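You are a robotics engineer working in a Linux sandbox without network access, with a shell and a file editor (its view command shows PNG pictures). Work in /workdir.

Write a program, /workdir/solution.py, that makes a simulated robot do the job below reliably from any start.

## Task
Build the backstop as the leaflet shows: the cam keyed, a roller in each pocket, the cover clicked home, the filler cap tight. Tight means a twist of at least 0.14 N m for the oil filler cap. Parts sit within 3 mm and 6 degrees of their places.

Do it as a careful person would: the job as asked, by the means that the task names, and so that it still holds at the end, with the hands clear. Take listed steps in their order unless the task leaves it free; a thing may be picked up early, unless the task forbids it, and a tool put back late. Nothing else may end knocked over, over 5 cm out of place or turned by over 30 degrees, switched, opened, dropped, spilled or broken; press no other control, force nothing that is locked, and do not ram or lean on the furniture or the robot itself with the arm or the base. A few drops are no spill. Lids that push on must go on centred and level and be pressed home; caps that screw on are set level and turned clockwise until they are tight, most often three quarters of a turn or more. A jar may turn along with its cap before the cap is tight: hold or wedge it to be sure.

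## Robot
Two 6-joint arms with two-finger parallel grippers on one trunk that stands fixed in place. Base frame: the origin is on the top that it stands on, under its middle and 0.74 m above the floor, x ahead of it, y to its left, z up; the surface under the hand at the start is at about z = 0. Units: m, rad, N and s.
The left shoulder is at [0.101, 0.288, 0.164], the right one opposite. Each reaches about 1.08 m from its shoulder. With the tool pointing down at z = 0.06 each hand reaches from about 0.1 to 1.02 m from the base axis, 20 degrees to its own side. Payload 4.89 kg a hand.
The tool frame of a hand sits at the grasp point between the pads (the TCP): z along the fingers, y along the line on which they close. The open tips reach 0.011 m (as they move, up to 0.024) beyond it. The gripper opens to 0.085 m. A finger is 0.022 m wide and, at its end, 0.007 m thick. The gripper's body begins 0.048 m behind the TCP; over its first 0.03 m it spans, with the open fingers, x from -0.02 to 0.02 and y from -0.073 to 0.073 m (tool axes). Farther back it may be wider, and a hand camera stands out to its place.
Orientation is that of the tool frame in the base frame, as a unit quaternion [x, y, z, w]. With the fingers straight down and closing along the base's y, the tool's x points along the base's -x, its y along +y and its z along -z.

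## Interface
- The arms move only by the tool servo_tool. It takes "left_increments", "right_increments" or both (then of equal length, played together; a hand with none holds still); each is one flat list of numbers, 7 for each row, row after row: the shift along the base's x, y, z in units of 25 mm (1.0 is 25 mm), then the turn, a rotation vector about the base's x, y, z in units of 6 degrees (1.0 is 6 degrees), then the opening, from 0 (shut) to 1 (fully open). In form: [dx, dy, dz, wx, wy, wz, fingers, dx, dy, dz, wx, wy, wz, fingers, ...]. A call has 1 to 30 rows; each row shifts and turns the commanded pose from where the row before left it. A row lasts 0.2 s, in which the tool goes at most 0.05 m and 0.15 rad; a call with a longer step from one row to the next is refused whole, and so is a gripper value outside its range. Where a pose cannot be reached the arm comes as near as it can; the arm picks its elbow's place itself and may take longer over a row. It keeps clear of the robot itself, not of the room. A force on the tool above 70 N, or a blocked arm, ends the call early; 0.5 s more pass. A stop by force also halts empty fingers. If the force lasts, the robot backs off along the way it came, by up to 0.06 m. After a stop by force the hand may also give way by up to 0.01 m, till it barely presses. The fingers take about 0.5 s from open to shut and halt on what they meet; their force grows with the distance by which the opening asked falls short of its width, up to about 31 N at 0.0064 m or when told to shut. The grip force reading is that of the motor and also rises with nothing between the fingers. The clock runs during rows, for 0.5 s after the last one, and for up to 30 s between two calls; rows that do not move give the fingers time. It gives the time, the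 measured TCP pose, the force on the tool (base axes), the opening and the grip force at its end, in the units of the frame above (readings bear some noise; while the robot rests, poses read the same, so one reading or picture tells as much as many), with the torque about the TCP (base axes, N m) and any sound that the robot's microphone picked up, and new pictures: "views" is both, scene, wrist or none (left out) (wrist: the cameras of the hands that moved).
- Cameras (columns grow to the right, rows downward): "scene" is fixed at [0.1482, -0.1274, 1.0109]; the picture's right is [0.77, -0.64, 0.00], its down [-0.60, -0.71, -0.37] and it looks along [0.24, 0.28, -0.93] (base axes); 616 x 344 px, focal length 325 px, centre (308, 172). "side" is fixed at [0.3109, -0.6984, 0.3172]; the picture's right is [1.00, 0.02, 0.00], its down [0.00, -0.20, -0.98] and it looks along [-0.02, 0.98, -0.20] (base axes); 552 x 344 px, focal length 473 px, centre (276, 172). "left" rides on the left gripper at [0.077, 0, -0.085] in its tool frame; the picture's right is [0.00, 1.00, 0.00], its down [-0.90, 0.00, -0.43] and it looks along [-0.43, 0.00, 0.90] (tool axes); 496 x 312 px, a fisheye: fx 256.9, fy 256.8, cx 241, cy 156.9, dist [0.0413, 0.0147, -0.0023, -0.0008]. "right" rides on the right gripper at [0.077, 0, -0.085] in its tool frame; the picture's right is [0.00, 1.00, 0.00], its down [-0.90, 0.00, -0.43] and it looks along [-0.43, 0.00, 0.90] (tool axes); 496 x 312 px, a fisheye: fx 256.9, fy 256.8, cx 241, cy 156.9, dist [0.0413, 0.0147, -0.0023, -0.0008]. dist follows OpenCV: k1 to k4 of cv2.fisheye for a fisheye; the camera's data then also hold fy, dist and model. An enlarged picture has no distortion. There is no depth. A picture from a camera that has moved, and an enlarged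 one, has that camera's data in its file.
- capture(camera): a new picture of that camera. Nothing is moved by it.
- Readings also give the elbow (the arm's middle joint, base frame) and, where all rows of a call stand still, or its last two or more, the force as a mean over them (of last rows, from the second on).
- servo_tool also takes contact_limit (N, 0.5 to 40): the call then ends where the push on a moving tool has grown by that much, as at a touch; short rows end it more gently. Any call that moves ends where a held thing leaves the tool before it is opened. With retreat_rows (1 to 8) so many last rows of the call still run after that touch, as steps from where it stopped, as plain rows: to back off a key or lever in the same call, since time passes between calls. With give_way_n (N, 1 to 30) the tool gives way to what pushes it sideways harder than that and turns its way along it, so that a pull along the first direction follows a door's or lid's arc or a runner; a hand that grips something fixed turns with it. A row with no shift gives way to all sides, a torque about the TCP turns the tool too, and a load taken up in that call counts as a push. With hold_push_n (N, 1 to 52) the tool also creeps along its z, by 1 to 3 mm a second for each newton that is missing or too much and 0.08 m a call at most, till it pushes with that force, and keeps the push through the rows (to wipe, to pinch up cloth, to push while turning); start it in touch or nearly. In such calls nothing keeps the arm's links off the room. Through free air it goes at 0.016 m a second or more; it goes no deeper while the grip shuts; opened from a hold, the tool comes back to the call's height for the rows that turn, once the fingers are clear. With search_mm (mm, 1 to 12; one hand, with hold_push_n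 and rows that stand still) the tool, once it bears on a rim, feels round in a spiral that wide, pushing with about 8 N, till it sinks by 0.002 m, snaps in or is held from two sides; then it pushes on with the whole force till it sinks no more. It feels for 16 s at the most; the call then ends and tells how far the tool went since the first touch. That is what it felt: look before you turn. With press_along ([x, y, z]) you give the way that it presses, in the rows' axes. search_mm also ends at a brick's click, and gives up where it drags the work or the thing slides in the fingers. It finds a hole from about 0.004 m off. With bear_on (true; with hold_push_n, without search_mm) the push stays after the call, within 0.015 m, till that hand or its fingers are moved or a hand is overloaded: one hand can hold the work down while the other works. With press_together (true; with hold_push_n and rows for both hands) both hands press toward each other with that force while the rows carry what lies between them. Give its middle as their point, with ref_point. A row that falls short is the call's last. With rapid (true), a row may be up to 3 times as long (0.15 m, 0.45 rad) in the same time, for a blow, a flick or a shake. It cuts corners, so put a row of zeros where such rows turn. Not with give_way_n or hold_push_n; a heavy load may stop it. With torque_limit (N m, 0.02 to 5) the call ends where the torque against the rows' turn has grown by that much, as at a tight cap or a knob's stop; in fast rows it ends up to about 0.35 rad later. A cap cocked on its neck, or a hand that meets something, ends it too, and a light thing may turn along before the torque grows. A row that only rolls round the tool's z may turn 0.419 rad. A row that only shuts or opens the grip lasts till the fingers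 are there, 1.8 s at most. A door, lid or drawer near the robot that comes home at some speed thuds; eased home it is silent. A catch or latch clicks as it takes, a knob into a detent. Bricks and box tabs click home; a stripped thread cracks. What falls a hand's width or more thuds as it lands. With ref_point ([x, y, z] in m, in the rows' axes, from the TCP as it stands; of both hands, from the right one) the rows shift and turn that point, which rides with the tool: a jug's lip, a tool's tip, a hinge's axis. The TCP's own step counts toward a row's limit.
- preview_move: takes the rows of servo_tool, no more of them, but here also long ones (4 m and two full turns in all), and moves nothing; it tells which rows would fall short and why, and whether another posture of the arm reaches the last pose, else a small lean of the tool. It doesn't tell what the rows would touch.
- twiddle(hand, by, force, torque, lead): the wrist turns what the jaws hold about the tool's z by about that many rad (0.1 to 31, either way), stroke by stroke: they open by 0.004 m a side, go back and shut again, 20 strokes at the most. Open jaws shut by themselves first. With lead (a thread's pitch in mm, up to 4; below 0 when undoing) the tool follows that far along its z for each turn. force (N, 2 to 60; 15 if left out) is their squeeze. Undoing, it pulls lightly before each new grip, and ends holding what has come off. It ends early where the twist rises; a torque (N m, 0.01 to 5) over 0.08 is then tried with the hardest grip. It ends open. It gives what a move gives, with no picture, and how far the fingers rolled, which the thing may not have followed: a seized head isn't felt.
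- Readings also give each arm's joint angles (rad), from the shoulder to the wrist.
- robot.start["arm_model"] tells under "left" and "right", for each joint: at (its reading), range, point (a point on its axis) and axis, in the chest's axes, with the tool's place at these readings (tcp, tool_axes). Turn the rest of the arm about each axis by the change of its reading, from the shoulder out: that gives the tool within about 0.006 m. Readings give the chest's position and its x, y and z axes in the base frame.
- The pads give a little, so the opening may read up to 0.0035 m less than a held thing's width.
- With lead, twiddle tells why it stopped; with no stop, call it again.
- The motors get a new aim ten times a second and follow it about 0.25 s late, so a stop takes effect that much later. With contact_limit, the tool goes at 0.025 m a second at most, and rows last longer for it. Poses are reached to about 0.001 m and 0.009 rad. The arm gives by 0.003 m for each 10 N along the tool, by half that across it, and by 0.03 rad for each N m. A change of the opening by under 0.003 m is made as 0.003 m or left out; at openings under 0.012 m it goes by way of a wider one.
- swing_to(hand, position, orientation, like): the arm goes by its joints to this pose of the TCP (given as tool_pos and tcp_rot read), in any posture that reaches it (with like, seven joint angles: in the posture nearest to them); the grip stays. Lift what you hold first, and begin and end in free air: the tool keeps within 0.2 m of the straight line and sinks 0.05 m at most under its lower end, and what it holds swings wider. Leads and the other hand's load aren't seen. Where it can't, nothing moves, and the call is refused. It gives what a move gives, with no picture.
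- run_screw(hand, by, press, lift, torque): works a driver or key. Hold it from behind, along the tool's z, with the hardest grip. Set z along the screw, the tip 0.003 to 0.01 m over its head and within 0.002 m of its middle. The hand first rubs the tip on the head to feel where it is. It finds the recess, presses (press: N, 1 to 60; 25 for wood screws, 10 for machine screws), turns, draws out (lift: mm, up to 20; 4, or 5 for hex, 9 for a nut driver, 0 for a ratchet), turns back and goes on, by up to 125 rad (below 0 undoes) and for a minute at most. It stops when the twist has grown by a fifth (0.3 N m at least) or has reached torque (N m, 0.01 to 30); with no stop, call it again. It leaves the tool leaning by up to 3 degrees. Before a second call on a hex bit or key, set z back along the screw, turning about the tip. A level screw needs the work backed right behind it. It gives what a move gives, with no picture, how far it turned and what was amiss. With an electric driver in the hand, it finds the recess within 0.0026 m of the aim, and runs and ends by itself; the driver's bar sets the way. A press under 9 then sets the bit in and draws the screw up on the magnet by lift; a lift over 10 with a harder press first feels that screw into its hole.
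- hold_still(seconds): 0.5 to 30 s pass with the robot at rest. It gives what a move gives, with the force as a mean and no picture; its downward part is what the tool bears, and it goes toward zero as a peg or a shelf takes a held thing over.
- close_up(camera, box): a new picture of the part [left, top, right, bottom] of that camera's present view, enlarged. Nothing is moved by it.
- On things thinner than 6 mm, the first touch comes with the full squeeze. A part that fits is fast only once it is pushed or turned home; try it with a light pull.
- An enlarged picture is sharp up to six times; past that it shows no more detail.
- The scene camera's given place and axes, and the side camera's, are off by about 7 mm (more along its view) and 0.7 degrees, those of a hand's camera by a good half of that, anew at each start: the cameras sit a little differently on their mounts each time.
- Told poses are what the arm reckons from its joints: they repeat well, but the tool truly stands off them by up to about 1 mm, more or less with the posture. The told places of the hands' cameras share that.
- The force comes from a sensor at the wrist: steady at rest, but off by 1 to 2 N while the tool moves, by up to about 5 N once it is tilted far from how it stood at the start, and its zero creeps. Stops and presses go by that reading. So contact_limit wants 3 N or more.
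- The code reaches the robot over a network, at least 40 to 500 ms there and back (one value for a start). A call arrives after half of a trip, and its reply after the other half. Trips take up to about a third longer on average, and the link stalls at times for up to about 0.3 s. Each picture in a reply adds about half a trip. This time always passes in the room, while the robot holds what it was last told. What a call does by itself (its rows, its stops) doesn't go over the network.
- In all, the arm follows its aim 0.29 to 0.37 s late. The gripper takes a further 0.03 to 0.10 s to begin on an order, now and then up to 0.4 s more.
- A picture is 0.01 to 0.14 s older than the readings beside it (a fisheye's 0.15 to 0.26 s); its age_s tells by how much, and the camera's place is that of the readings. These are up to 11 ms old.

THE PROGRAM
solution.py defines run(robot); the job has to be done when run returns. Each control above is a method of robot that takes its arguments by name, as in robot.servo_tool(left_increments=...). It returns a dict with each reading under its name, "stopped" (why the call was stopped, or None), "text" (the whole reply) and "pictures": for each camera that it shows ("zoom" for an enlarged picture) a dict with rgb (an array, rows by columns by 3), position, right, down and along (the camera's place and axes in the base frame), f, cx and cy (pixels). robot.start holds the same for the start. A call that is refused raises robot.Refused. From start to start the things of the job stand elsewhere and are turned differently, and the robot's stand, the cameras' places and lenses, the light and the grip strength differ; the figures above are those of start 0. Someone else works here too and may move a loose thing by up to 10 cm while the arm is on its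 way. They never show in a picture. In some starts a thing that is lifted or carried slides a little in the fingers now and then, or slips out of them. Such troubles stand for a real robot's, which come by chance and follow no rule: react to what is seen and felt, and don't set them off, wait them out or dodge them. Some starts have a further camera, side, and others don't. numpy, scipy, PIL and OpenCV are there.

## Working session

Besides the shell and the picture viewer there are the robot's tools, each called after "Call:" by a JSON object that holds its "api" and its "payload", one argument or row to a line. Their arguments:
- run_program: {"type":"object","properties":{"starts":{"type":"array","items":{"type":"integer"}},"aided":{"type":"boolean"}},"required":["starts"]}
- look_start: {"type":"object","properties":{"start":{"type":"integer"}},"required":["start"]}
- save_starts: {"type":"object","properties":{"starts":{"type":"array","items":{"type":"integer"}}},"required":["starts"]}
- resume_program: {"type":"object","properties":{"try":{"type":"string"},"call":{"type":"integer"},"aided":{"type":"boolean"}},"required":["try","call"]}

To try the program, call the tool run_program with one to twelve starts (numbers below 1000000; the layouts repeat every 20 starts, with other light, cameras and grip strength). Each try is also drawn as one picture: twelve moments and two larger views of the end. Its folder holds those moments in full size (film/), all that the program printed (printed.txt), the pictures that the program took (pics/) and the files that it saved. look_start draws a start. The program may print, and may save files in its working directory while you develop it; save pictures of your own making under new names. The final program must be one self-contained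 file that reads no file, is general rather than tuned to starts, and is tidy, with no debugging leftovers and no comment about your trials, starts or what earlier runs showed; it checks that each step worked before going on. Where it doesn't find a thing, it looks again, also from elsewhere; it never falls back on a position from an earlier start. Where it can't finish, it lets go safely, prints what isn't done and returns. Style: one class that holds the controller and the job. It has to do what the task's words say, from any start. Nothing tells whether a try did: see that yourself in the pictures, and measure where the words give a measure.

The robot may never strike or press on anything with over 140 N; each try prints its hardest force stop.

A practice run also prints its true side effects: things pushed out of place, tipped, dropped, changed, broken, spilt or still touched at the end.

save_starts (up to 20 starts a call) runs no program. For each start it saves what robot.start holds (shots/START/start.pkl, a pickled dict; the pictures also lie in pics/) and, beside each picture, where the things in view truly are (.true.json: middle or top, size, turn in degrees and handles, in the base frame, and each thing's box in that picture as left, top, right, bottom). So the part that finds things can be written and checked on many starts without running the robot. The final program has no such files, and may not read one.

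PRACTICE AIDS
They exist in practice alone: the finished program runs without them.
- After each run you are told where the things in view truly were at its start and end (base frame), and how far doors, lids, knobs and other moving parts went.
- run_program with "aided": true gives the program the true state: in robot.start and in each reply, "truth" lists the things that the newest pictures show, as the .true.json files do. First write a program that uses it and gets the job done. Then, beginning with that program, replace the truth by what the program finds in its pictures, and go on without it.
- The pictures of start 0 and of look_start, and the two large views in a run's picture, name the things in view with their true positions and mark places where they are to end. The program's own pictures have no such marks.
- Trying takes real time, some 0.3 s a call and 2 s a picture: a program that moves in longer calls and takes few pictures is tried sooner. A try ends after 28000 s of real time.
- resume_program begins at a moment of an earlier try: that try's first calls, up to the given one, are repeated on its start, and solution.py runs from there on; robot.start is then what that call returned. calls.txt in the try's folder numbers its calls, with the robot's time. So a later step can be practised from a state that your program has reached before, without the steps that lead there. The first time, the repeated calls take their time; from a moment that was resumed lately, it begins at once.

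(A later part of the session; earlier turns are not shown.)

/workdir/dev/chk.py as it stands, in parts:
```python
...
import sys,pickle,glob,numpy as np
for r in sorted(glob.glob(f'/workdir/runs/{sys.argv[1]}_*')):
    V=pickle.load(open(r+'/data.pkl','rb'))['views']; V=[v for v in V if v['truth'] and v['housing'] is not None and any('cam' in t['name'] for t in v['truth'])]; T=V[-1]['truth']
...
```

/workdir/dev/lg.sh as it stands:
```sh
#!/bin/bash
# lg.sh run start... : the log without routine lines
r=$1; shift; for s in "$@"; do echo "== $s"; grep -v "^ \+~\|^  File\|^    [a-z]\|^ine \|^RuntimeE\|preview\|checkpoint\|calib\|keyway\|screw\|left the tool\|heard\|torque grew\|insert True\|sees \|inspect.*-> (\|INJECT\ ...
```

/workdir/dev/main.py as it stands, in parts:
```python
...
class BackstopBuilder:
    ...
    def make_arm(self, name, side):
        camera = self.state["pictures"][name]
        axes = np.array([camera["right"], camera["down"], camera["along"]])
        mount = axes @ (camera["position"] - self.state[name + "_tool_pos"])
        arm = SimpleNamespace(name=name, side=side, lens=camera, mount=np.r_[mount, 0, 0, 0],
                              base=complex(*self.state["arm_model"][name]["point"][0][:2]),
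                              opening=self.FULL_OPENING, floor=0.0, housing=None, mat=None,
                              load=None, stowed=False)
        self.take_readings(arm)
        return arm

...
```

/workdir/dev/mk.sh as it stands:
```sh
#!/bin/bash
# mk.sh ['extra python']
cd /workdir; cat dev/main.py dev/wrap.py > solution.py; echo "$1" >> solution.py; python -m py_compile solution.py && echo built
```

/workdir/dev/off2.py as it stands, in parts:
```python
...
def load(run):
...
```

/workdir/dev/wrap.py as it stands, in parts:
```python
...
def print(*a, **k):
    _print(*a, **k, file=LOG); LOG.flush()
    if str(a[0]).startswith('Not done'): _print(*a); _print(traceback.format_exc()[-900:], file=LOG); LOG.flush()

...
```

Call:
{"api": "run_program", "payload": {
  "starts": [500,506,507,508,509,515,516,517,518,519]
}}

```text
start 500: the program ran to its end; ended at 994 s after 632 calls; force stops 0; side effects: none; picture: runs/051_start500/film.png
truly, at the start (base frame, m): star cam middle [0.223, 0.116, 0.017], turned -158.0 degrees; black shaft key middle [0.43, 0.215, 0.022], turned -90.0 degrees; clutch roller middle [0.317, 0.142, 0.013], turned -21.0 degrees; clutch roller middle [0.364, -0.114, 0.013], turned -168.0 degrees; clutch roller middle [0.454, -0.109, 0.013], turned 81.0 degrees; clutch roller middle [0.238, -0.015, 0.013], turned -175.0 degrees; clutch roller middle [0.27, -0.01, 0.013], turned 18.0 degrees; backstop cover middle [0.346, 0.44, 0.014], turned -85.0 degrees; oil filler cap middle [0.32, 0.204, 0.012], turned 171.0 degrees; wire brush middle [0.66, 0.495, 0.02], turned -110.0 degrees; backstop leaflet middle [0.622, 0.038, 0.133], turned -80.0 degrees; masking tape middle [0.64, -0.305, 0.013],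 turned -90.0 degrees
truly, at the end (base frame, m): star cam middle [0.389, 0.095, 0.035], turned -88.0 degrees; black shaft key middle [0.377, 0.095, 0.042], turned -90.0 degrees; clutch roller middle [0.399, 0.122, 0.031], turned -167.0 degrees; clutch roller middle [0.367, 0.112, 0.031], turned 157.0 degrees; clutch roller middle [0.419, 0.095, 0.031], turned -23.0 degrees; clutch roller middle [0.398, 0.067, 0.031], turned 29.0 degrees; clutch roller middle [0.366, 0.079, 0.031], turned 65.0 degrees; backstop cover middle [0.39, 0.095, 0.058], turned -88.0 degrees; oil filler cap middle [0.39, 0.095, 0.075], turned -179.0 degrees; wire brush middle [0.66, 0.495, 0.02], turned -110.0 degrees

start 506: the program ran to its end; ended at 1540 s after 932 calls; force stops 0; side effects: none; picture: runs/051_start506/film.png
truly, at the start (base frame, m): star cam middle [0.352, 0.269, 0.017], turned -56.0 degrees; black shaft key middle [0.43, 0.215, 0.022], turned -90.0 degrees; clutch roller middle [0.386, 0.192, 0.013], turned 123.0 degrees; clutch roller middle [0.359, -0.298, 0.013], turned -15.0 degrees; clutch roller middle [0.51, 0.137, 0.013], turned -158.0 degrees; clutch roller middle [0.24, -0.199, 0.013], turned -53.0 degrees; clutch roller middle [0.487, 0.077, 0.013], turned 141.0 degrees; backstop cover middle [0.474, 0.356, 0.014], turned 161.0 degrees; oil filler cap middle [0.209, 0.172, 0.012], turned 13.0 degrees; wire brush middle [0.66, 0.495, 0.02], turned -110.0 degrees; backstop leaflet middle [0.641, 0.063, 0.133], turned -89.0 degrees
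truly, at the end (base frame, m): star cam middle [0.389, 0.095, 0.035], turned -90.0 degrees; black shaft key middle [0.377, 0.095, 0.042], turned -90.0 degrees; clutch roller middle [0.4, 0.122, 0.031], turned -33.0 degrees; clutch roller middle [0.367, 0.078, 0.031], turned 18.0 degrees; clutch roller middle [0.418, 0.095, 0.031], turned -101.0 degrees; clutch roller middle [0.367, 0.112, 0.031], turned 127.0 degrees; clutch roller middle [0.399, 0.068, 0.031], turned 169.0 degrees; backstop cover middle [0.39, 0.095, 0.058], turned 156.0 degrees; oil filler cap middle [0.39, 0.095, 0.075], turned -87.0 degrees; wire brush middle [0.66, 0.495, 0.02], turned -110.0 degrees

start 507: the program ran to its end; ended at 1045 s after 566 calls; force stops 0; side effects: none; picture: runs/051_start507/film.png
truly, at the start (base frame, m): star cam middle [0.075, 0.119, 0.017], turned -58.0 degrees; black shaft key middle [0.33, 0.165, 0.022], turned -90.0 degrees; clutch roller middle [0.369, 0.213, 0.013], turned 39.0 degrees; clutch roller middle [0.383, -0.145, 0.013], turned 48.0 degrees; clutch roller middle [0.095, -0.145, 0.013], turned -88.0 degrees; clutch roller middle [0.142, -0.293, 0.013], turned -54.0 degrees; clutch roller middle [0.244, -0.374, 0.013], turned 94.0 degrees; backstop cover middle [0.398, 0.365, 0.014], turned 122.0 degrees; oil filler cap middle [0.333, -0.057, 0.012], turned 103.0 degrees; backstop leaflet middle [0.532, 0.021, 0.133], turned -90.0 degrees; masking tape middle [0.54, -0.355, 0.013], turned -90.0 degrees; wire brush middle [0.56, 0.445, 0.02], turned -110.0 degrees
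truly, at the end (base frame, m): star cam middle [0.289, 0.045, 0.035], turned -90.0 degrees; black shaft key middle [0.277, 0.045, 0.042], turned -90.0 degrees; clutch roller middle [0.299, 0.072, 0.031], turned -165.0 degrees; clutch roller middle [0.299, 0.018, 0.031], turned 116.0 degrees; backstop cover middle [0.29, 0.045, 0.058], turned 118.0 degrees; oil filler cap middle [0.29, 0.045, 0.075], turned -13.0 degrees; wire brush middle [0.56, 0.445, 0.02], turned -110.0 degrees; masking tape middle [0.54, -0.355, 0.013], turned -90.0 degrees

start 508: the program ran to its end; ended at 829 s after 509 calls; force stops 0; side effects: none; picture: runs/051_start508/film.png
truly, at the start (base frame, m): star cam middle [0.325, 0.185, 0.017], turned -17.0 degrees; black shaft key middle [0.43, 0.115, 0.022], turned -90.0 degrees; clutch roller middle [0.269, -0.08, 0.013], turned -18.0 degrees; clutch roller middle [0.334, 0.103, 0.013], turned 78.0 degrees; clutch roller middle [0.4, -0.237, 0.013], turned -38.0 degrees; clutch roller middle [0.371, -0.402, 0.013], turned -17.0 degrees; clutch roller middle [0.348, -0.225, 0.013], turned -52.0 degrees; backstop cover middle [0.46, 0.31, 0.014], turned 63.0 degrees; oil filler cap middle [0.287, -0.173, 0.012], turned 42.0 degrees; backstop leaflet middle [0.642, 0.007, 0.133], turned -90.0 degrees; masking tape middle [0.64, -0.405, 0.013], turned -90.0 degrees; wire brush middle [0.66, 0.395, 0.02], turned -110.0 degrees
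truly, at the end (base frame, m): star cam middle [0.389, -0.005, 0.035], turned -90.0 degrees; black shaft key middle [0.377, -0.005, 0.042], turned -88.0 degrees; clutch roller middle [0.366, -0.022, 0.031], turned 21.0 degrees; clutch roller middle [0.367, 0.013, 0.031], turned -52.0 degrees; clutch roller middle [0.419, -0.006, 0.031], turned -125.0 degrees; clutch roller middle [0.399, 0.022, 0.031], turned -32.0 degrees; clutch roller middle [0.398, -0.032, 0.031], turned -87.0 degrees; backstop cover middle [0.39, -0.005, 0.058], turned 59.0 degrees; oil filler cap middle [0.39, -0.005, 0.075], turned -153.0 degrees; masking tape middle [0.64, -0.405, 0.013], turned -90.0 degrees; wire brush middle [0.66, 0.395, 0.02], turned -110.0 degrees

start 509: the program ran to its end; ended at 889 s after 553 calls; force stops 0; side effects: none; picture: runs/051_start509/film.png
truly, at the start (base frame, m): star cam middle [0.492, 0.034, 0.017], turned 84.0 degrees; black shaft key middle [0.43, 0.215, 0.022], turned -90.0 degrees; clutch roller middle [0.464, 0.093, 0.013], turned 23.0 degrees; clutch roller middle [0.236, 0.123, 0.013], turned 57.0 degrees; clutch roller middle [0.425, -0.13, 0.013], turned 31.0 degrees; clutch roller middle [0.377, -0.092, 0.013], turned 54.0 degrees; clutch roller middle [0.291, 0.001, 0.013], turned 7.0 degrees; backstop cover middle [0.451, 0.462, 0.014], turned 22.0 degrees; oil filler cap middle [0.471, 0.167, 0.012], turned 18.0 degrees; backstop leaflet middle [0.65, 0.082, 0.133], turned -89.0 degrees; masking tape middle [0.64, -0.305, 0.013], turned -90.0 degrees; wire brush middle [0.66, 0.495, 0.02], turned -110.0 degrees
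truly, at the end (base frame, m): star cam middle [0.389, 0.095, 0.035], turned -89.0 degrees; black shaft key middle [0.377, 0.095, 0.042], turned -90.0 degrees; clutch roller middle [0.418, 0.095, 0.031], turned -169.0 degrees; clutch roller middle [0.367, 0.112, 0.031], turned -24.0 degrees; clutch roller middle [0.399, 0.122, 0.031], turned 15.0 degrees; clutch roller middle [0.398, 0.068, 0.031], turned 137.0 degrees; clutch roller middle [0.367, 0.079, 0.031], turned -63.0 degrees; backstop cover middle [0.39, 0.095, 0.058], turned 20.0 degrees; oil filler cap middle [0.39, 0.095, 0.075], turned 116.0 degrees; wire brush middle [0.66, 0.495, 0.02], turned -110.0 degrees

start 515: the program ran to its end; ended at 802 s after 481 calls; force stops 0; side effects: none; picture: runs/051_start515/film.png
truly, at the start (base frame, m): star cam middle [0.166, 0.188, 0.017], turned 174.0 degrees; black shaft key middle [0.38, 0.115, 0.022], turned -90.0 degrees; clutch roller middle [0.209, -0.019, 0.013], turned -167.0 degrees; clutch roller middle [0.217, 0.119, 0.013], turned 172.0 degrees; clutch roller middle [0.211, 0.084, 0.013], turned 154.0 degrees; clutch roller middle [0.234, -0.087, 0.013], turned -24.0 degrees; clutch roller middle [0.41, -0.118, 0.013], turned -2.0 degrees; backstop cover middle [0.344, 0.204, 0.014], turned -60.0 degrees; oil filler cap middle [0.158, -0.194, 0.012], turned -40.0 degrees; backstop leaflet middle [0.571, 0.022, 0.133], turned -82.0 degrees; wire brush middle [0.61, 0.395, 0.02], turned -110.0 degrees; masking tape middle [0.59, -0.405, 0.013], turned -90.0 degrees
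truly, at the end (base frame, m): star cam middle [0.339, -0.005, 0.035], turned -90.0 degrees; black shaft key middle [0.327, -0.005, 0.042], turned -88.0 degrees; clutch roller middle [0.317, -0.022, 0.031], turned -130.0 degrees; clutch roller middle [0.317, 0.012, 0.031], turned 109.0 degrees; clutch roller middle [0.35, 0.022, 0.031], turned -3.0 degrees; clutch roller middle [0.349, -0.032, 0.031], turned 126.0 degrees; clutch roller middle [0.369, -0.005, 0.031], turned -79.0 degrees; backstop cover middle [0.34, -0.005, 0.058], turned -66.0 degrees; oil filler cap middle [0.34, -0.005, 0.075], turned -23.0 degrees; wire brush middle [0.61, 0.395, 0.02], turned -110.0 degrees

start 516: the program ran to its end; ended at 1110 s after 592 calls; force stops 0; side effects: none; picture: runs/051_start516/film.png
truly, at the start (base frame, m): star cam middle [0.168, -0.01, 0.017], turned -56.0 degrees; black shaft key middle [0.38, 0.165, 0.022], turned -90.0 degrees; clutch roller middle [0.315, -0.158, 0.013], turned 150.0 degrees; clutch roller middle [0.24, 0.027, 0.013], turned -28.0 degrees; clutch roller middle [0.17, 0.115, 0.013], turned 118.0 degrees; clutch roller middle [0.446, -0.111, 0.013], turned -169.0 degrees; clutch roller middle [0.206, -0.142, 0.013], turned 177.0 degrees; backstop cover middle [0.212, 0.284, 0.014], turned 8.0 degrees; oil filler cap middle [0.414, 0.179, 0.012], turned 79.0 degrees; backstop leaflet middle [0.582, 0.044, 0.133], turned -87.0 degrees; wire brush middle [0.61, 0.445, 0.02], turned -110.0 degrees; masking tape middle [0.59, -0.355, 0.013], turned -90.0 degrees
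truly, at the end (base frame, m): star cam middle [0.339, 0.045, 0.035], turned -90.0 degrees; black shaft key middle [0.327, 0.045, 0.042], turned -90.0 degrees; clutch roller middle [0.349, 0.072, 0.031], turned 41.0 degrees; clutch roller middle [0.317, 0.028, 0.031], turned -90.0 degrees; clutch roller middle [0.317, 0.062, 0.031], turned 33.0 degrees; clutch roller middle [0.348, 0.018, 0.031], turned 2.0 degrees; clutch roller middle [0.369, 0.043, 0.031], turned 43.0 degrees; backstop cover middle [0.34, 0.045, 0.058], turned 2.0 degrees; oil filler cap middle [0.34, 0.045, 0.075], turned 118.0 degrees; wire brush middle [0.61, 0.445, 0.02], turned -110.0 degrees; masking tape middle [0.59, -0.355, 0.013], turned -90.0 degrees

start 517: the program ran to its end; ended at 750 s after 465 calls; force stops 0; side effects: none; picture: runs/051_start517/film.png
truly, at the start (base frame, m): star cam middle [0.179, 0.183, 0.017], turned 11.0 degrees; black shaft key middle [0.43, 0.215, 0.022], turned -90.0 degrees; clutch roller middle [0.158, -0.182, 0.013], turned 45.0 degrees; clutch roller middle [0.26, 0.045, 0.013], turned 54.0 degrees; clutch roller middle [0.486, -0.073, 0.013], turned -79.0 degrees; clutch roller middle [0.517, 0.04, 0.013], turned -124.0 degrees; clutch roller middle [0.271, 0.002, 0.013], turned -24.0 degrees; backstop cover middle [0.324, 0.39, 0.014], turned -47.0 degrees; oil filler cap middle [0.511, 0.164, 0.012], turned 126.0 degrees; wire brush middle [0.66, 0.495, 0.02], turned -110.0 degrees; masking tape middle [0.64, -0.305, 0.013], turned -90.0 degrees; backstop leaflet middle [0.655, 0.125, 0.133], turned -92.0 degrees
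truly, at the end (base frame, m): star cam middle [0.389, 0.095, 0.035], turned -90.0 degrees; black shaft key middle [0.377, 0.095, 0.042], turned -90.0 degrees; clutch roller middle [0.399, 0.122, 0.031], turned -148.0 degrees; clutch roller middle [0.418, 0.094, 0.031], turned -30.0 degrees; clutch roller middle [0.399, 0.068, 0.031], turned -13.0 degrees; backstop cover middle [0.39, 0.095, 0.058], turned -52.0 degrees; oil filler cap middle [0.39, 0.095, 0.075], turned 111.0 degrees; wire brush middle [0.66, 0.495, 0.02], turned -110.0 degrees

start 518: the program ran to its end; ended at 1099 s after 739 calls; force stops 0; side effects: none; picture: runs/051_start518/film.png
truly, at the start (base frame, m): star cam middle [0.219, 0.1, 0.017], turned -50.0 degrees; black shaft key middle [0.43, 0.115, 0.022], turned -90.0 degrees; clutch roller middle [0.473, 0.129, 0.006], turned -95.0 degrees; clutch roller middle [0.304, -0.096, 0.013], turned -158.0 degrees; clutch roller middle [0.198, -0.227, 0.013], turned -123.0 degrees; clutch roller middle [0.365, -0.122, 0.013], turned -99.0 degrees; clutch roller middle [0.395, -0.108, 0.013], turned 92.0 degrees; backstop cover middle [0.36, 0.265, 0.014], turned -77.0 degrees; oil filler cap middle [0.399, -0.235, 0.012], turned 137.0 degrees; backstop leaflet middle [0.607, -0.108, 0.133], turned -98.0 degrees; masking tape middle [0.64, -0.405, 0.013], turned -90.0 degrees; wire brush middle [0.66, 0.395, 0.02], turned -110.0 degrees
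truly, at the end (base frame, m): star cam middle [0.389, -0.005, 0.035], turned -89.0 degrees; black shaft key middle [0.377, -0.005, 0.042], turned -90.0 degrees; clutch roller middle [0.4, 0.022, 0.031], turned -115.0 degrees; clutch roller middle [0.367, -0.021, 0.031], turned -47.0 degrees; clutch roller middle [0.367, 0.012, 0.031], turned -161.0 degrees; clutch roller middle [0.418, -0.005, 0.031], turned 79.0 degrees; clutch roller middle [0.399, -0.033, 0.031], turned -154.0 degrees; backstop cover middle [0.39, -0.005, 0.058], turned -81.0 degrees; oil filler cap middle [0.39, -0.005, 0.075], turned 39.0 degrees; masking tape middle [0.64, -0.405, 0.013], turned -90.0 degrees; wire brush middle [0.66, 0.395, 0.02], turned -110.0 degrees

start 519: the program ran to its end; ended at 968 s after 605 calls; force stops 0; side effects: none; picture: runs/051_start519/film.png
truly, at the start (base frame, m): star cam middle [0.225, -0.059, 0.017], turned 135.0 degrees; black shaft key middle [0.43, 0.215, 0.022], turned -90.0 degrees; clutch roller middle [0.495, 0.089, 0.013], turned -34.0 degrees; clutch roller middle [0.464, 0.079, 0.013], turned -28.0 degrees; clutch roller middle [0.228, 0.174, 0.013], turned 143.0 degrees; clutch roller middle [0.419, -0.115, 0.013], turned 171.0 degrees; clutch roller middle [0.161, -0.165, 0.013], turned 146.0 degrees; backstop cover middle [0.288, 0.246, 0.014], turned 84.0 degrees; oil filler cap middle [0.489, 0.204, 0.012], turned 134.0 degrees; backstop leaflet middle [0.656, 0.126, 0.133], turned -91.0 degrees; masking tape middle [0.64, -0.305, 0.013], turned -90.0 degrees; wire brush middle [0.66, 0.495, 0.02], turned -110.0 degrees
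truly, at the end (base frame, m): star cam middle [0.389, 0.095, 0.035], turned -91.0 degrees; black shaft key middle [0.378, 0.095, 0.042], turned -90.0 degrees; clutch roller middle [0.419, 0.093, 0.031], turned 94.0 degrees; clutch roller middle [0.4, 0.122, 0.031], turned 57.0 degrees; clutch roller middle [0.367, 0.112, 0.031], turned 58.0 degrees; clutch roller middle [0.399, 0.067, 0.031], turned -14.0 degrees; clutch roller middle [0.366, 0.079, 0.031], turned -135.0 degrees; backstop cover middle [0.39, 0.095, 0.058], turned 82.0 degrees; oil filler cap middle [0.39, 0.095, 0.075], turned 102.0 degrees; wire brush middle [0.66, 0.495, 0.02], turned -110.0 degrees
```

```bash
cd /workdir/runs; for d in 051_*; do echo "$d: $(cat $d/printed.txt | head -3)"; done; ls 051_start507 051_start507/pics | head -30; ls 051_start507/pics | wc -l; tail -30 051_start507/calls.txt | cut -c1-220
```

```text
051_start500: 
051_start506: 
051_start507: 
051_start508: 
051_start509: 
051_start515: 
051_start516: 
051_start517: 
051_start518: 
051_start519: 
051_start507:
calls.txt
film
film.png
pics
printed.txt
solution.py

051_start507/pics:
000_left.json
000_left.png
000_right.json
000_right.png
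000_scene.json
000_scene.png
000_side.json
000_side.png
014_zoom.json
014_zoom.png
020_zoom.json
020_zoom.png
026_zoom.json
026_zoom.png
035_zoom.json
035_zoom.png
041_zoom.json
041_zoom.png
047_zoom.json
047_zoom.png
051_zoom.json
126
537 995.9 s servo_tool
538 997.0 s servo_tool
539 1000.5 s servo_tool
540 1001.8 s servo_tool
541 1003.0 s servo_tool
542 1004.3 s hold_still
543 1005.6 s hold_still
544 1006.8 s hold_still
545 1008.1 s servo_tool
546 1009.4 s servo_tool
547 1010.5 s servo_tool
548 1012.0 s servo_tool
549 1013.5 s servo_tool
550 1015.0 s servo_tool
551 1016.5 s servo_tool
552 1018.0 s servo_tool
553 1019.4 s servo_tool
554 1021.0 s servo_tool
555 1022.5 s servo_tool
556 1024.2 s servo_tool
557 1025.3 s servo_tool
558 1027.2 s servo_tool
559 1028.5 s hold_still
560 1030.2 s servo_tool
561 1032.8 s servo_tool
562 1034.3 s servo_tool
563 1035.6 s servo_tool
564 1042.1 s servo_tool
565 1043.4 s hold_still
566 1044.5 s servo_tool
```

```bash
cd /workdir/dev && cat ../runs/051_start507/pics/051_zoom.json; cat > fin.py <<'EOF'
"""fin.py RUN: for each try the last picture of the open housing, from the program's own pictures"""
import sys,glob,json,cv2,numpy as np
tiles=[]
for r in sorted(glob.glob(f'/workdir/runs/{sys.argv[1]}_*')):
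    P=[(f,json.load(open(f[:-3]+'json'))) for f in sorted(glob.glob(r+'/pics/*_zoom.png'))]
    ov=[(f,j) for f,j in P if abs(j['position'][2]-0.27)<0.008 and j['along'][2]<-0.99]
    last=None
    for f,j in ov:
        im=cv2.imread(f); h,w=im.shape[:2]; c=im[h//2-h//8:h//2+h//8,w//2-w//8:w//2+w//8].reshape(-1,3).astype(float)
        teal=np.mean((c[:,0]>1.2*c[:,2])&(c[:,1]>1.15*c[:,2]))
        if teal<0.5: last=im
    h,w=last.shape[:2]; t=cv2.resize(last[h//4:h-h//4,w//4:w-w//4],(300,300),interpolation=cv2.INTER_AREA)
    cv2.putText(t,r.split('start')[-1],(4,18),0,0.6,(0,0,255),2); tiles.append(t)
while len(tiles)%5 and len(tiles)>5: tiles.append(np.zeros_like(tiles[0]))
cv2.imwrite('a.png',np.vstack([np.hstack(tiles[i:i+5]) for i in range(0,len(tiles),5)]))
EOF
python fin.py 051
```

```text
{"position": [0.2848, 0.045, 0.2495], "right": [1.0, 0.0008, 0.0001], "down": [0.0008, -1.0, -0.0009], "along": [0.0001, 0.0009, -1.0], "f": 750.6, "cx": 247.8, "cy": 250.9, "age_s": 0.226}
```

View /workdir/dev/a.png

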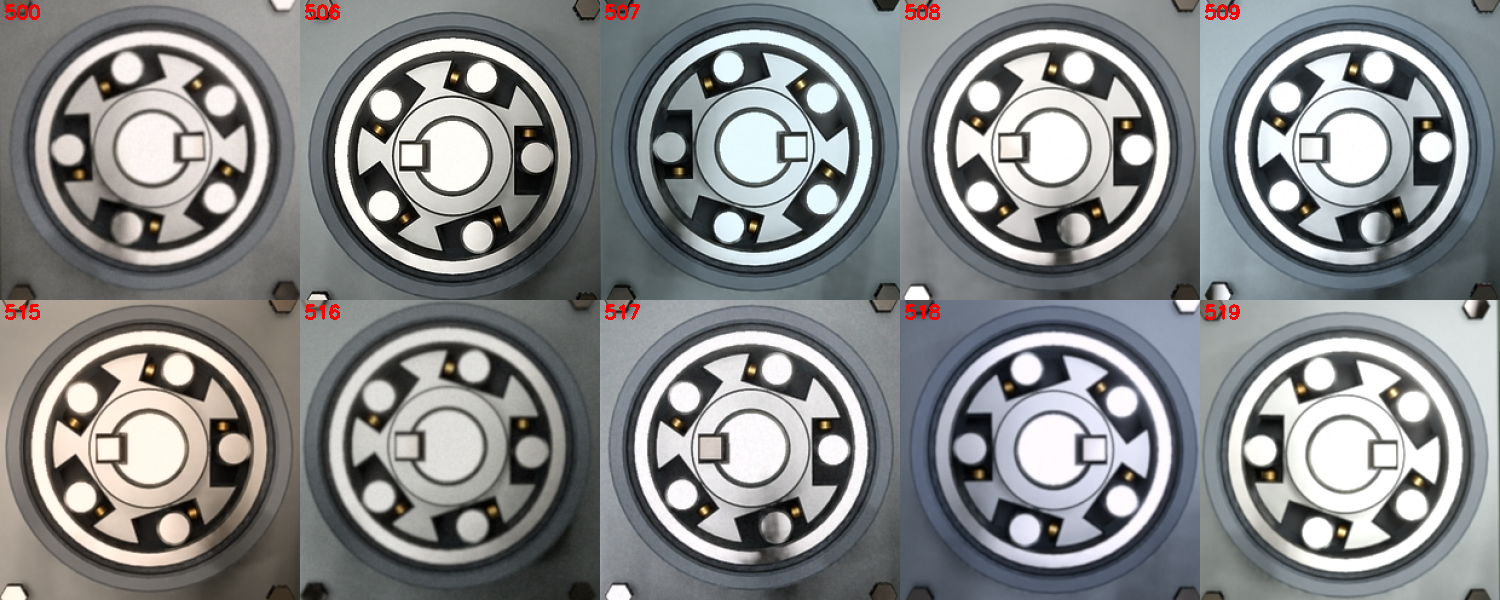

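```bash
cd /workdir/dev && ./mk.sh "INJECT = dict(cam=0.7,key=0.5,roller=0.15,cover=0.9,cap=0.9); WHERE=(0.004,0.12)"
```

```text
built
```

Call:
{"api": "run_program", "payload": {
  "starts": [520,521,523,524,528,531,535,537],
  "aided": true
}}

```text
start 520: the program ran to its end; ended at 1631 s after 1015 calls; force stops 0; side effects: none; picture: runs/052_start520/film.png
truly, at the start (base frame, m): star cam middle [0.223, 0.116, 0.017], turned -158.0 degrees; black shaft key middle [0.43, 0.215, 0.022], turned -90.0 degrees; clutch roller middle [0.317, 0.142, 0.013], turned -21.0 degrees; clutch roller middle [0.364, -0.114, 0.013], turned -168.0 degrees; clutch roller middle [0.454, -0.109, 0.013], turned 81.0 degrees; clutch roller middle [0.238, -0.015, 0.013], turned -175.0 degrees; clutch roller middle [0.27, -0.01, 0.013], turned 18.0 degrees; backstop cover middle [0.346, 0.44, 0.014], turned -85.0 degrees; oil filler cap middle [0.32, 0.204, 0.012], turned 171.0 degrees; backstop leaflet middle [0.622, 0.038, 0.133], turned -80.0 degrees; masking tape middle [0.64, -0.305, 0.013], turned -90.0 degrees; wire brush middle [0.66, 0.495, 0.02], turned -110.0 degrees
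truly, at the end (base frame, m): star cam middle [0.389, 0.095, 0.035], turned -90.0 degrees; black shaft key middle [0.377, 0.095, 0.042], turned -90.0 degrees; clutch roller middle [0.367, 0.113, 0.031], turned -58.0 degrees; clutch roller middle [0.418, 0.094, 0.031], turned 10.0 degrees; clutch roller middle [0.399, 0.068, 0.031], turned -94.0 degrees; clutch roller middle [0.399, 0.122, 0.031], turned 131.0 degrees; clutch roller middle [0.366, 0.078, 0.031], turned 67.0 degrees; backstop cover middle [0.39, 0.095, 0.058], turned -70.0 degrees; oil filler cap middle [0.39, 0.095, 0.075], turned 92.0 degrees; wire brush middle [0.66, 0.495, 0.02], turned -110.0 degrees

start 521: the program ran to its end; ended at 899 s after 498 calls; force stops 0; side effects: none; picture: runs/052_start521/film.png
truly, at the start (base frame, m): star cam middle [0.223, 0.202, 0.017], turned 146.0 degrees; black shaft key middle [0.38, 0.215, 0.022], turned -90.0 degrees; clutch roller middle [0.303, 0.25, 0.013], turned -51.0 degrees; clutch roller middle [0.202, 0.071, 0.013], turned -19.0 degrees; clutch roller middle [0.335, 0.211, 0.013], turned -87.0 degrees; clutch roller middle [0.357, -0.121, 0.013], turned -40.0 degrees; clutch roller middle [0.333, -0.03, 0.013], turned -108.0 degrees; backstop cover middle [0.354, 0.375, 0.014], turned -110.0 degrees; oil filler cap middle [0.307, -0.289, 0.012], turned 33.0 degrees; wire brush middle [0.61, 0.495, 0.02], turned -110.0 degrees; backstop leaflet middle [0.586, 0.066, 0.133], turned -90.0 degrees; masking tape middle [0.59, -0.305, 0.013], turned -90.0 degrees
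truly, at the end (base frame, m): star cam middle [0.122, 0.021, 0.026], turned -93.0 degrees; black shaft key middle [0.38, 0.215, 0.022], turned -90.0 degrees; clutch roller middle [0.303, 0.25, 0.013], turned -51.0 degrees; clutch roller middle [0.202, 0.071, 0.013], turned -19.0 degrees; clutch roller middle [0.335, 0.211, 0.013], turned -87.0 degrees; clutch roller middle [0.357, -0.121, 0.013], turned -40.0 degrees; clutch roller middle [0.333, -0.03, 0.013], turned -108.0 degrees; backstop cover middle [0.354, 0.375, 0.014], turned -110.0 degrees; oil filler cap middle [0.307, -0.289, 0.012], turned 33.0 degrees; wire brush middle [0.61, 0.495, 0.02], turned -110.0 degrees; masking tape middle [0.59, -0.305, 0.013], turned -90.0 degrees
Not done: cam, key, roller, roller, roller, roller, roller, cover, cap (no cam was found within reach).

start 523: the program ran to its end; ended at 1576 s after 999 calls; force stops 0; side effects: none; picture: runs/052_start523/film.png
truly, at the start (base frame, m): star cam middle [0.223, 0.086, 0.017], turned -95.0 degrees; black shaft key middle [0.43, 0.215, 0.022], turned -90.0 degrees; clutch roller middle [0.525, 0.065, 0.013], turned 70.0 degrees; clutch roller middle [0.463, 0.024, 0.013], turned -137.0 degrees; clutch roller middle [0.496, -0.091, 0.013], turned 13.0 degrees; clutch roller middle [0.489, 0.064, 0.013], turned -159.0 degrees; clutch roller middle [0.171, -0.095, 0.013], turned 157.0 degrees; backstop cover middle [0.48, 0.383, 0.014], turned -8.0 degrees; oil filler cap middle [0.229, -0.064, 0.012], turned 175.0 degrees; masking tape middle [0.64, -0.305, 0.013], turned -90.0 degrees; backstop leaflet middle [0.656, 0.03, 0.133], turned -88.0 degrees; wire brush middle [0.66, 0.495, 0.02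], turned -110.0 degrees
truly, at the end (base frame, m): star cam middle [0.389, 0.095, 0.035], turned -90.0 degrees; black shaft key middle [0.377, 0.095, 0.042], turned 0.0 degrees; clutch roller middle [0.419, 0.095, 0.031], turned 52.0 degrees; clutch roller middle [0.367, 0.079, 0.031], turned -68.0 degrees; clutch roller middle [0.399, 0.123, 0.031], turned -64.0 degrees; clutch roller middle [0.398, 0.068, 0.031], turned -128.0 degrees; clutch roller middle [0.367, 0.112, 0.031], turned 174.0 degrees; backstop cover middle [0.39, 0.095, 0.058], turned 0.0 degrees; oil filler cap middle [0.39, 0.095, 0.075], turned 91.0 degrees; wire brush middle [0.66, 0.495, 0.02], turned -110.0 degrees

start 524: the program ran to its end; ended at 1052 s after 671 calls; force stops 0; side effects: none; picture: runs/052_start524/film.png
truly, at the start (base frame, m): star cam middle [0.239, 0.173, 0.017], turned -65.0 degrees; black shaft key middle [0.43, 0.215, 0.022], turned -90.0 degrees; clutch roller middle [0.24, 0.027, 0.013], turned 75.0 degrees; clutch roller middle [0.368, 0.223, 0.013], turned -61.0 degrees; clutch roller middle [0.294, -0.066, 0.013], turned -34.0 degrees; clutch roller middle [0.464, -0.238, 0.013], turned 34.0 degrees; clutch roller middle [0.404, -0.015, 0.013], turned -174.0 degrees; backstop cover middle [0.271, 0.412, 0.014], turned 88.0 degrees; oil filler cap middle [0.42, -0.185, 0.012], turned -62.0 degrees; masking tape middle [0.64, -0.305, 0.013], turned -90.0 degrees; backstop leaflet middle [0.584, 0.085, 0.133], turned -88.0 degrees; wire brush middle [0.66, 0.495, 0.02], turned -110.0 degrees
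truly, at the end (base frame, m): star cam middle [0.389, 0.095, 0.035], turned -90.0 degrees; black shaft key middle [0.377, 0.095, 0.042], turned -90.0 degrees; clutch roller middle [0.367, 0.079, 0.031], turned 20.0 degrees; clutch roller middle [0.4, 0.122, 0.031], turned 104.0 degrees; clutch roller middle [0.367, 0.111, 0.031], turned -41.0 degrees; clutch roller middle [0.419, 0.094, 0.031], turned -54.0 degrees; clutch roller middle [0.398, 0.068, 0.031], turned 5.0 degrees; backstop cover middle [0.39, 0.095, 0.058], turned 82.0 degrees; oil filler cap middle [0.39, 0.095, 0.075], turned -118.0 degrees; wire brush middle [0.66, 0.495, 0.02], turned -110.0 degrees

start 528: the program ran to its end; ended at 823 s after 440 calls; force stops 0; side effects: none; picture: runs/052_start528/film.png
truly, at the start (base frame, m): star cam middle [0.325, 0.185, 0.017], turned -17.0 degrees; black shaft key middle [0.43, 0.115, 0.022], turned -90.0 degrees; clutch roller middle [0.269, -0.08, 0.013], turned -18.0 degrees; clutch roller middle [0.334, 0.103, 0.013], turned 78.0 degrees; clutch roller middle [0.4, -0.237, 0.013], turned -38.0 degrees; clutch roller middle [0.371, -0.402, 0.013], turned -17.0 degrees; clutch roller middle [0.348, -0.225, 0.013], turned -52.0 degrees; backstop cover middle [0.46, 0.31, 0.014], turned 63.0 degrees; oil filler cap middle [0.287, -0.173, 0.012], turned 42.0 degrees; backstop leaflet middle [0.642, 0.007, 0.133], turned -90.0 degrees; masking tape middle [0.64, -0.405, 0.013], turned -90.0 degrees
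truly, at the end (base frame, m): star cam middle [0.273, 0.099, 0.026], turned 51.0 degrees; black shaft key middle [0.43, 0.115, 0.022], turned -90.0 degrees; clutch roller middle [0.269, -0.08, 0.013], turned -18.0 degrees; clutch roller middle [0.318, 0.108, 0.006], turned 63.0 degrees; clutch roller middle [0.4, -0.237, 0.013], turned -38.0 degrees; clutch roller middle [0.371, -0.402, 0.013], turned -17.0 degrees; clutch roller middle [0.348, -0.225, 0.013], turned -52.0 degrees; backstop cover middle [0.46, 0.31, 0.014], turned 63.0 degrees; oil filler cap middle [0.287, -0.173, 0.012], turned 42.0 degrees; masking tape middle [0.64, -0.405, 0.013], turned -90.0 degrees; wire brush middle [0.66, 0.395, 0.02], turned -110.0 degrees
Not done: cam, key, roller, roller, roller, roller, roller, cover, cap (no cam was found within reach).

start 531: the program ran to its end; ended at 2166 s after 1371 calls; force stops 0; side effects: none; picture: runs/052_start531/film.png
truly, at the start (base frame, m): star cam middle [0.218, 0.168, 0.017], turned 46.0 degrees; black shaft key middle [0.38, 0.165, 0.022], turned -90.0 degrees; clutch roller middle [0.368, 0.194, 0.013], turned -27.0 degrees; clutch roller middle [0.367, -0.167, 0.013], turned -55.0 degrees; clutch roller middle [0.32, -0.204, 0.013], turned -13.0 degrees; clutch roller middle [0.426, -0.206, 0.013], turned 30.0 degrees; clutch roller middle [0.163, -0.136, 0.013], turned 17.0 degrees; backstop cover middle [0.28, 0.309, 0.014], turned 152.0 degrees; oil filler cap middle [0.455, -0.122, 0.012], turned 130.0 degrees; masking tape middle [0.59, -0.355, 0.013], turned -90.0 degrees; backstop leaflet middle [0.605, 0.036, 0.133], turned -87.0 degrees; wire brush middle [0.61, 0.445, 0.02], turned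 -110.0 degrees
truly, at the end (base frame, m): star cam middle [0.339, 0.045, 0.035], turned -91.0 degrees; black shaft key middle [0.327, 0.045, 0.042], turned -91.0 degrees; clutch roller middle [0.349, 0.072, 0.031], turned -63.0 degrees; clutch roller middle [0.317, 0.062, 0.031], turned -37.0 degrees; clutch roller middle [0.348, 0.018, 0.031], turned 119.0 degrees; clutch roller middle [0.368, 0.044, 0.031], turned -60.0 degrees; clutch roller middle [0.316, 0.028, 0.031], turned 49.0 degrees; backstop cover middle [0.34, 0.045, 0.058], turned 163.0 degrees; oil filler cap middle [0.34, 0.045, 0.075], turned 106.0 degrees; wire brush middle [0.61, 0.445, 0.02], turned -110.0 degrees; masking tape middle [0.59, -0.355, 0.013], turned -90.0 degrees

start 535: the program ran to its end; ended at 2104 s after 1183 calls; force stops 0; side effects: none; picture: runs/052_start535/film.png
truly, at the start (base frame, m): star cam middle [0.166, 0.188, 0.017], turned 174.0 degrees; black shaft key middle [0.38, 0.115, 0.022], turned -90.0 degrees; clutch roller middle [0.209, -0.019, 0.013], turned -167.0 degrees; clutch roller middle [0.217, 0.119, 0.013], turned 172.0 degrees; clutch roller middle [0.211, 0.084, 0.013], turned 154.0 degrees; clutch roller middle [0.234, -0.087, 0.013], turned -24.0 degrees; clutch roller middle [0.41, -0.118, 0.013], turned -2.0 degrees; backstop cover middle [0.344, 0.204, 0.014], turned -60.0 degrees; oil filler cap middle [0.158, -0.194, 0.012], turned -40.0 degrees; backstop leaflet middle [0.571, 0.022, 0.133], turned -82.0 degrees; masking tape middle [0.59, -0.405, 0.013], turned -90.0 degrees; wire brush middle [0.61, 0.395, 0.02], turned -110.0 degrees
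truly, at the end (base frame, m): star cam middle [0.339, -0.005, 0.035], turned -90.0 degrees; black shaft key middle [0.327, -0.005, 0.042], turned 0.0 degrees; clutch roller middle [0.317, -0.022, 0.031], turned -131.0 degrees; clutch roller middle [0.055, -0.024, 0.006], turned -136.0 degrees; clutch roller middle [0.318, 0.013, 0.031], turned 87.0 degrees; clutch roller middle [0.349, -0.033, 0.031], turned 125.0 degrees; clutch roller middle [0.369, -0.005, 0.031], turned -78.0 degrees; backstop cover middle [0.344, 0.204, 0.014], turned -60.0 degrees; oil filler cap middle [0.158, -0.194, 0.012], turned -40.0 degrees; wire brush middle [0.61, 0.395, 0.02], turned -110.0 degrees
Not done: roller, cover, cap (no roller was found within reach).

start 537: the program ran to its end; ended at 1330 s after 749 calls; force stops 0; side effects: none; picture: runs/052_start537/film.png
truly, at the start (base frame, m): star cam middle [0.179, 0.183, 0.017], turned 11.0 degrees; black shaft key middle [0.43, 0.215, 0.022], turned -90.0 degrees; clutch roller middle [0.158, -0.182, 0.013], turned 45.0 degrees; clutch roller middle [0.26, 0.045, 0.013], turned 54.0 degrees; clutch roller middle [0.486, -0.073, 0.013], turned -79.0 degrees; clutch roller middle [0.517, 0.04, 0.013], turned -124.0 degrees; clutch roller middle [0.271, 0.002, 0.013], turned -24.0 degrees; backstop cover middle [0.324, 0.39, 0.014], turned -47.0 degrees; oil filler cap middle [0.511, 0.164, 0.012], turned 126.0 degrees; backstop leaflet middle [0.655, 0.125, 0.133], turned -92.0 degrees; masking tape middle [0.64, -0.305, 0.013], turned -90.0 degrees; wire brush middle [0.66, 0.495, 0.02], turned -110.0 degrees
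truly, at the end (base frame, m): star cam middle [0.389, 0.095, 0.035], turned -90.0 degrees; clutch roller middle [0.368, 0.113, 0.031], turned 14.0 degrees; clutch roller middle [0.367, 0.079, 0.031], turned -5.0 degrees; clutch roller middle [0.399, 0.122, 0.031], turned -148.0 degrees; clutch roller middle [0.419, 0.095, 0.031], turned -31.0 degrees; clutch roller middle [0.398, 0.068, 0.031], turned -12.0 degrees; backstop cover middle [0.39, 0.095, 0.058], turned -50.0 degrees; oil filler cap middle [0.39, 0.095, 0.075], turned 152.0 degrees; wire brush middle [0.66, 0.495, 0.02], turned -110.0 degrees
```

```bash
cd /workdir/dev && W=1500 ./lg.sh 052 521 528 535 523
```

```text
== 521
82 install cam|103 got t0|106 DROP|=(-76,84) r 113 z 0.023 tilt 11|125 no(315,-299)|166 no(261,188)|177 pinch cam True at (-84,91) n 8601 tilt -50 z 52 open 0.0405|185 down(140,-4)t20|192 no(140,-4)|199 no(279,178)|206 no(315,-300)|247 no(118,22)|254 no(315,-300)|299 no(305,-288)|342 no(118,22)|349 no(315,-300)|392 no(118,22)|399 no(315,-300)|444 no(305,-289)|487 no(118,22)|494 no(315,-299)|Not done: cam, key, roller, roller, roller, roller, roller, cover, cap (no cam was found within reac|Traceback (most recent call last):||498 end|

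== 528
82 install cam|102 got t0|105 DROP|=(-116,104) r 157 z 0.026 tilt 128|129 no(282,-174)|170 no(291,101)|175 no(276,78)|182 no(282,-174)|228 no(286,-158)|271 no(291,101)|276 no(276,78)|283 no(282,-173)|324 no(291,101)|329 no(276,78)|336 no(282,-173)|381 no(286,-158)|424 no(291,101)|429 no(276,78)|436 no(282,-173)|Not done: cam, key, roller, roller, roller, roller, roller, cover, cap (no cam was found within reac|Traceback (most recent call last):||440 end|

== 535
82 install cam|103 got t0|106 DROP|=(-162,128) r 207 z 0.017 tilt 180|126 no(161,-194)|167 no(181,130)|180 pinch cam False at (-158,135) n 10249 tilt -50 z 54 open 0.0824|=(-165,115) r 202 z 0.017 tilt 180|190 no(160,-195)|270 no(177,109)|278 pinch cam True at (-162,114) n 8152 tilt -50 z 31 open 0.0675|285 down(356,332)t20|290 no(356,332)|295 no(185,77)|302 no(161,-195)|353 got t0
install key|397 got t0|400 DROP|=(51,90) r 104 z 0.004 tilt 90|439 no(269,-137)|448 no(270,-315)|492 no(370,-166)|511 pinch key True at (51,89) n 4 tilt 0 z 25 open 0.0365|511 got t0|517 down(308,116)t0|530 pinch key True at (-31,120) n 4 tilt 0 z 25 open 0.008|530 got t0|536 down(236,164)t0|553 got t-30|575 down(140,68)t60|587 got t0
install roller|623 got t-30|636 down(188,116)t60|648 got t35
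install roller|687 got t35
install roller|722 got t35
install roller|758 got t35
install roller|789 no(271,515)|794 no(403,321)|799 no(381,316)|804 no(275,282)|809 no(606,273)|814 no(450,218)|823 no(157,205)|832 no(195,191)|837 no(454,162)|842 no(176,152)|847 no(155,131)|852 no(177,128)|857 no(150,107)|862 no(172,102)|867 no(190,89)|872 no(210,87)|880 no(71,-252)|889 no(285,-285)|930 no(253,522)|977 no(454,162)|1017 no(375,477)|1022 no(422,333)|1031 no(272,282)|1040 no(607,272)|1047 no(271,263)|1057 no(76,253)|1066 no(129,169)|1071 no(123,152)|1076 no(137,131)|1081 no(391,89)|1086 no(164,87)|1093 no(127,-155)|1102 no(270,-276)|1111 no(368,-408)|1116 no(355,-428)|1157 no(269,514)|1164 no(69,-252)|1169 no(272,271)|1174 no(605,270)|1179 no(394,89)|Not done: roller, cover, cap (no roller was found within reach).|Traceback (most recent call last):||1183 end|

== 523
82 install cam|102 got t0|105 DROP|=(-99,-1) r 100 z 0.017 tilt 0|129 no(229,-49)|134 no(230,-72)|185 got t0
install key|213 no(420,-62)|229 got t0|232 DROP|=(-5,85) r 86 z 0.004 tilt 90|327 no(429,216)|354 got t-30|360 down(332,212)t60|372 got t0
install roller|405 got t35
install roller|443 got t35
install roller|477 got t35
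install roller|514 got t35
install roller|568 got t35
install cover|603 got t0|606 DROP|=(60,110) r 126 z 0.025 tilt 18|666 no(446,218)|678 pinch cover False at (58,113) n 11299 tilt -50 z 69 open 0.04|762 no(447,220)|773 pinch cover True at (58,114) n 11216 tilt 0 z 48 open 0.0528|779 down(380,332)t0|792 got t0
install cap|827 got t0|830 DROP|=(-194,33) r 198 z 0.015 tilt 90|893 got t-40|899 down(164,44)t50|914 got t0|988 tighten 0.26 32 0.31 [1.  0.3 4.4]|999 end|
```

```bash
cd /workdir/dev && grep -h "DROPPED" -A1 ../runs/0{41,42,43,44,50}_*/log.txt | grep truth | awk '{print $2,$3}' | sort | uniq -c; for r in 041 042 043 044 050; do ls -d ../runs/${r}_* | wc -l; grep -l INJECT ../runs/${r}_*/log.txt | wc -l; done; sed -n '/DROPPED/,$p' ../runs/052_start528/log.txt | cut -c1-200 | head -20;  sed -n '/DROPPED/,$p' ../runs/052_start521/log.txt | cut -c1-200 | head -20; python - <<'EOF'
import pickle,numpy as np,cv2
ims=[]
for r,ns in (('521',(166,192,247)),('528',(170,175,271))):
  V=pickle.load(open(f'/workdir/runs/052_start{r}/data.pkl','rb'))['views']
  for v in V:
    if v['n'] in ns:
        print(v['n'],v['tag'],[(t['name'],t['centre'],t['tilt']) for t in v['truth'] if 'cam' in t['name']])
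        ims.append(cv2.resize(v['rgb'][...,::-1],(400,400)))
cv2.imwrite('a.png',np.vstack([np.hstack(ims[:3]),np.hstack(ims[3:])]))
EOF
```

```text
      4 backstop cover
      7 black shaft
     36 clutch roller
      1 oil filler
     12 star cam
3
0
6
6
6
6
10
0
10
0
[105] t=191 DROPPED at (390.3,-3.5) 140
      truth star cam from housing (-116.8,104.1) r 157 z 0.026 tilt 128 yaw 51.0
[113] t=200 sees False None
[122] t=213 sees False None
[129] t=226 inspect right cam (282.0,-174.0) -> None
[170] t=299 inspect left cam (291.9,101.1) -> None
[175] t=304 inspect left cam (276.4,78.6) -> None
[182] t=317 inspect right cam (282.0,-174.0) -> None
[228] t=420 inspect right cam (286.0,-158.0) -> None
[271] t=501 inspect left cam (291.9,101.0) -> None
[276] t=506 inspect left cam (276.5,78.5) -> None
[283] t=519 inspect right cam (282.0,-173.0) -> None
[324] t=594 inspect left cam (291.8,101.0) -> None
[329] t=599 inspect left cam (276.3,78.9) -> None
[336] t=613 inspect right cam (282.0,-173.0) -> None
[381] t=714 inspect right cam (286.0,-158.0) -> None
[424] t=796 inspect left cam (291.8,101.2) -> None
[429] t=802 inspect left cam (276.1,78.4) -> None
[436] t=815 inspect right cam (282.0,-173.0) -> None
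Not done: cam, key, roller, roller, roller, roller, roller, cover, cap (no cam was found within reach).
[106] t=180 DROPPED at (275.6,154.3) 143
      truth star cam from housing (-76.0,84.3) r 113 z 0.023 tilt 11 yaw 69.0
[118] t=197 sees False None
[125] t=210 inspect right cam (315.0,-299.0) -> None
[166] t=278 inspect left cam (261.3,188.7) -> None
[177] t=299 pinch cam True at (-84.8,91.7) n 8601 yaw -114 tilt -50 z 52 open 0.0405
[185] t=318 put_down (140.0,-4.0) tcp z 32 yaw -61 tilt 20 foot -18.0
[192] t=332 inspect right cam (140.0,-4.0) -> None
[199] t=345 inspect left cam (279.8,178.3) -> None
[206] t=356 inspect right cam (315.0,-300.0) -> None
[247] t=426 inspect left cam (118.3,22.8) -> None
[254] t=438 inspect right cam (315.0,-300.0) -> None
[299] t=532 inspect right cam (305.0,-288.0) -> None
[342] t=611 inspect left cam (118.8,22.8) -> None
[349] t=623 inspect right cam (315.0,-300.0) -> None
[392] t=696 inspect left cam (118.7,22.7) -> None
[399] t=708 inspect right cam (315.0,-300.0) -> None
[444] t=803 inspect right cam (305.0,-289.0) -> None
[487] t=881 inspect left cam (118.4,22.8) -> None
[494] t=893 inspect right cam (315.0,-299.0) -> None
166 cam [('star cam', [0.264, 0.179, 0.023], 11)]
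192 cam [('star cam', [0.122, 0.021, 0.026], 128)]
247 cam [('star cam', [0.122, 0.021, 0.026], 128)]
170 cam [('star cam', [0.273, 0.099, 0.026], 128)]
175 cam [('star cam', [0.273, 0.099, 0.026], 128)]
271 cam [('star cam', [0.273, 0.099, 0.026], 128)]
```

View /workdir/dev/a.png

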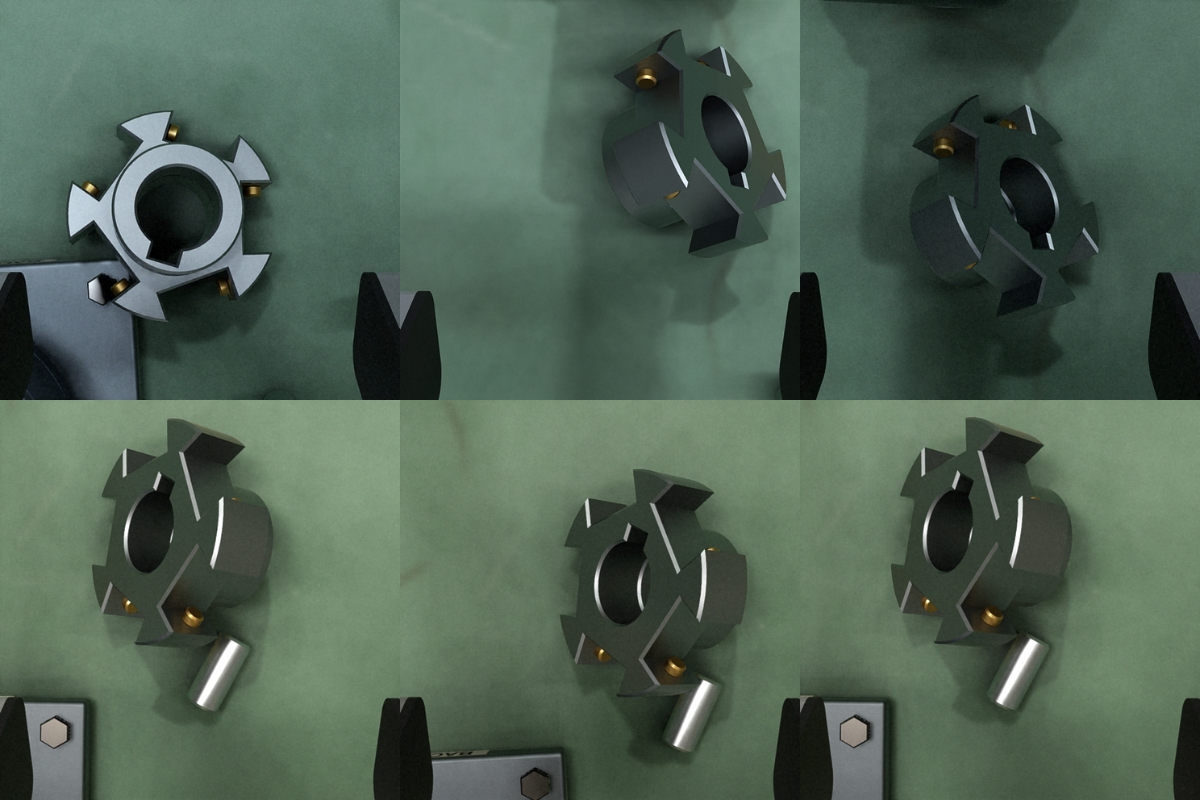

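```bash
cd /workdir/runs && for f in 0[2-5]*/log.txt; do inj=$(grep -c "INJECT" $f); grep -A1 DROPPED $f | grep "truth star cam\|truth backstop cover\|truth oil" | sed "s|^ *truth|${f%%/*} inj=$inj|"; done | cut -c1-120 | awk '{print $1,$2,$3,$4,$(NF-6),$(NF-4),$(NF-2)}' | column -c 200; echo; for f in 0[2-5]*/log.txt; do inj=$(grep -c "INJECT" $f); [ $inj = 0 ] && grep -q "install cam" $f && echo ${f%%_*}; done | uniq -c | tr '\n' ' '
```

```text
      3 020       3 021      10 023       7 030      10 034       4 036       6 037      10 044       3 045       3 046       2 047       4 048      10 050 bash: column: command not found
```

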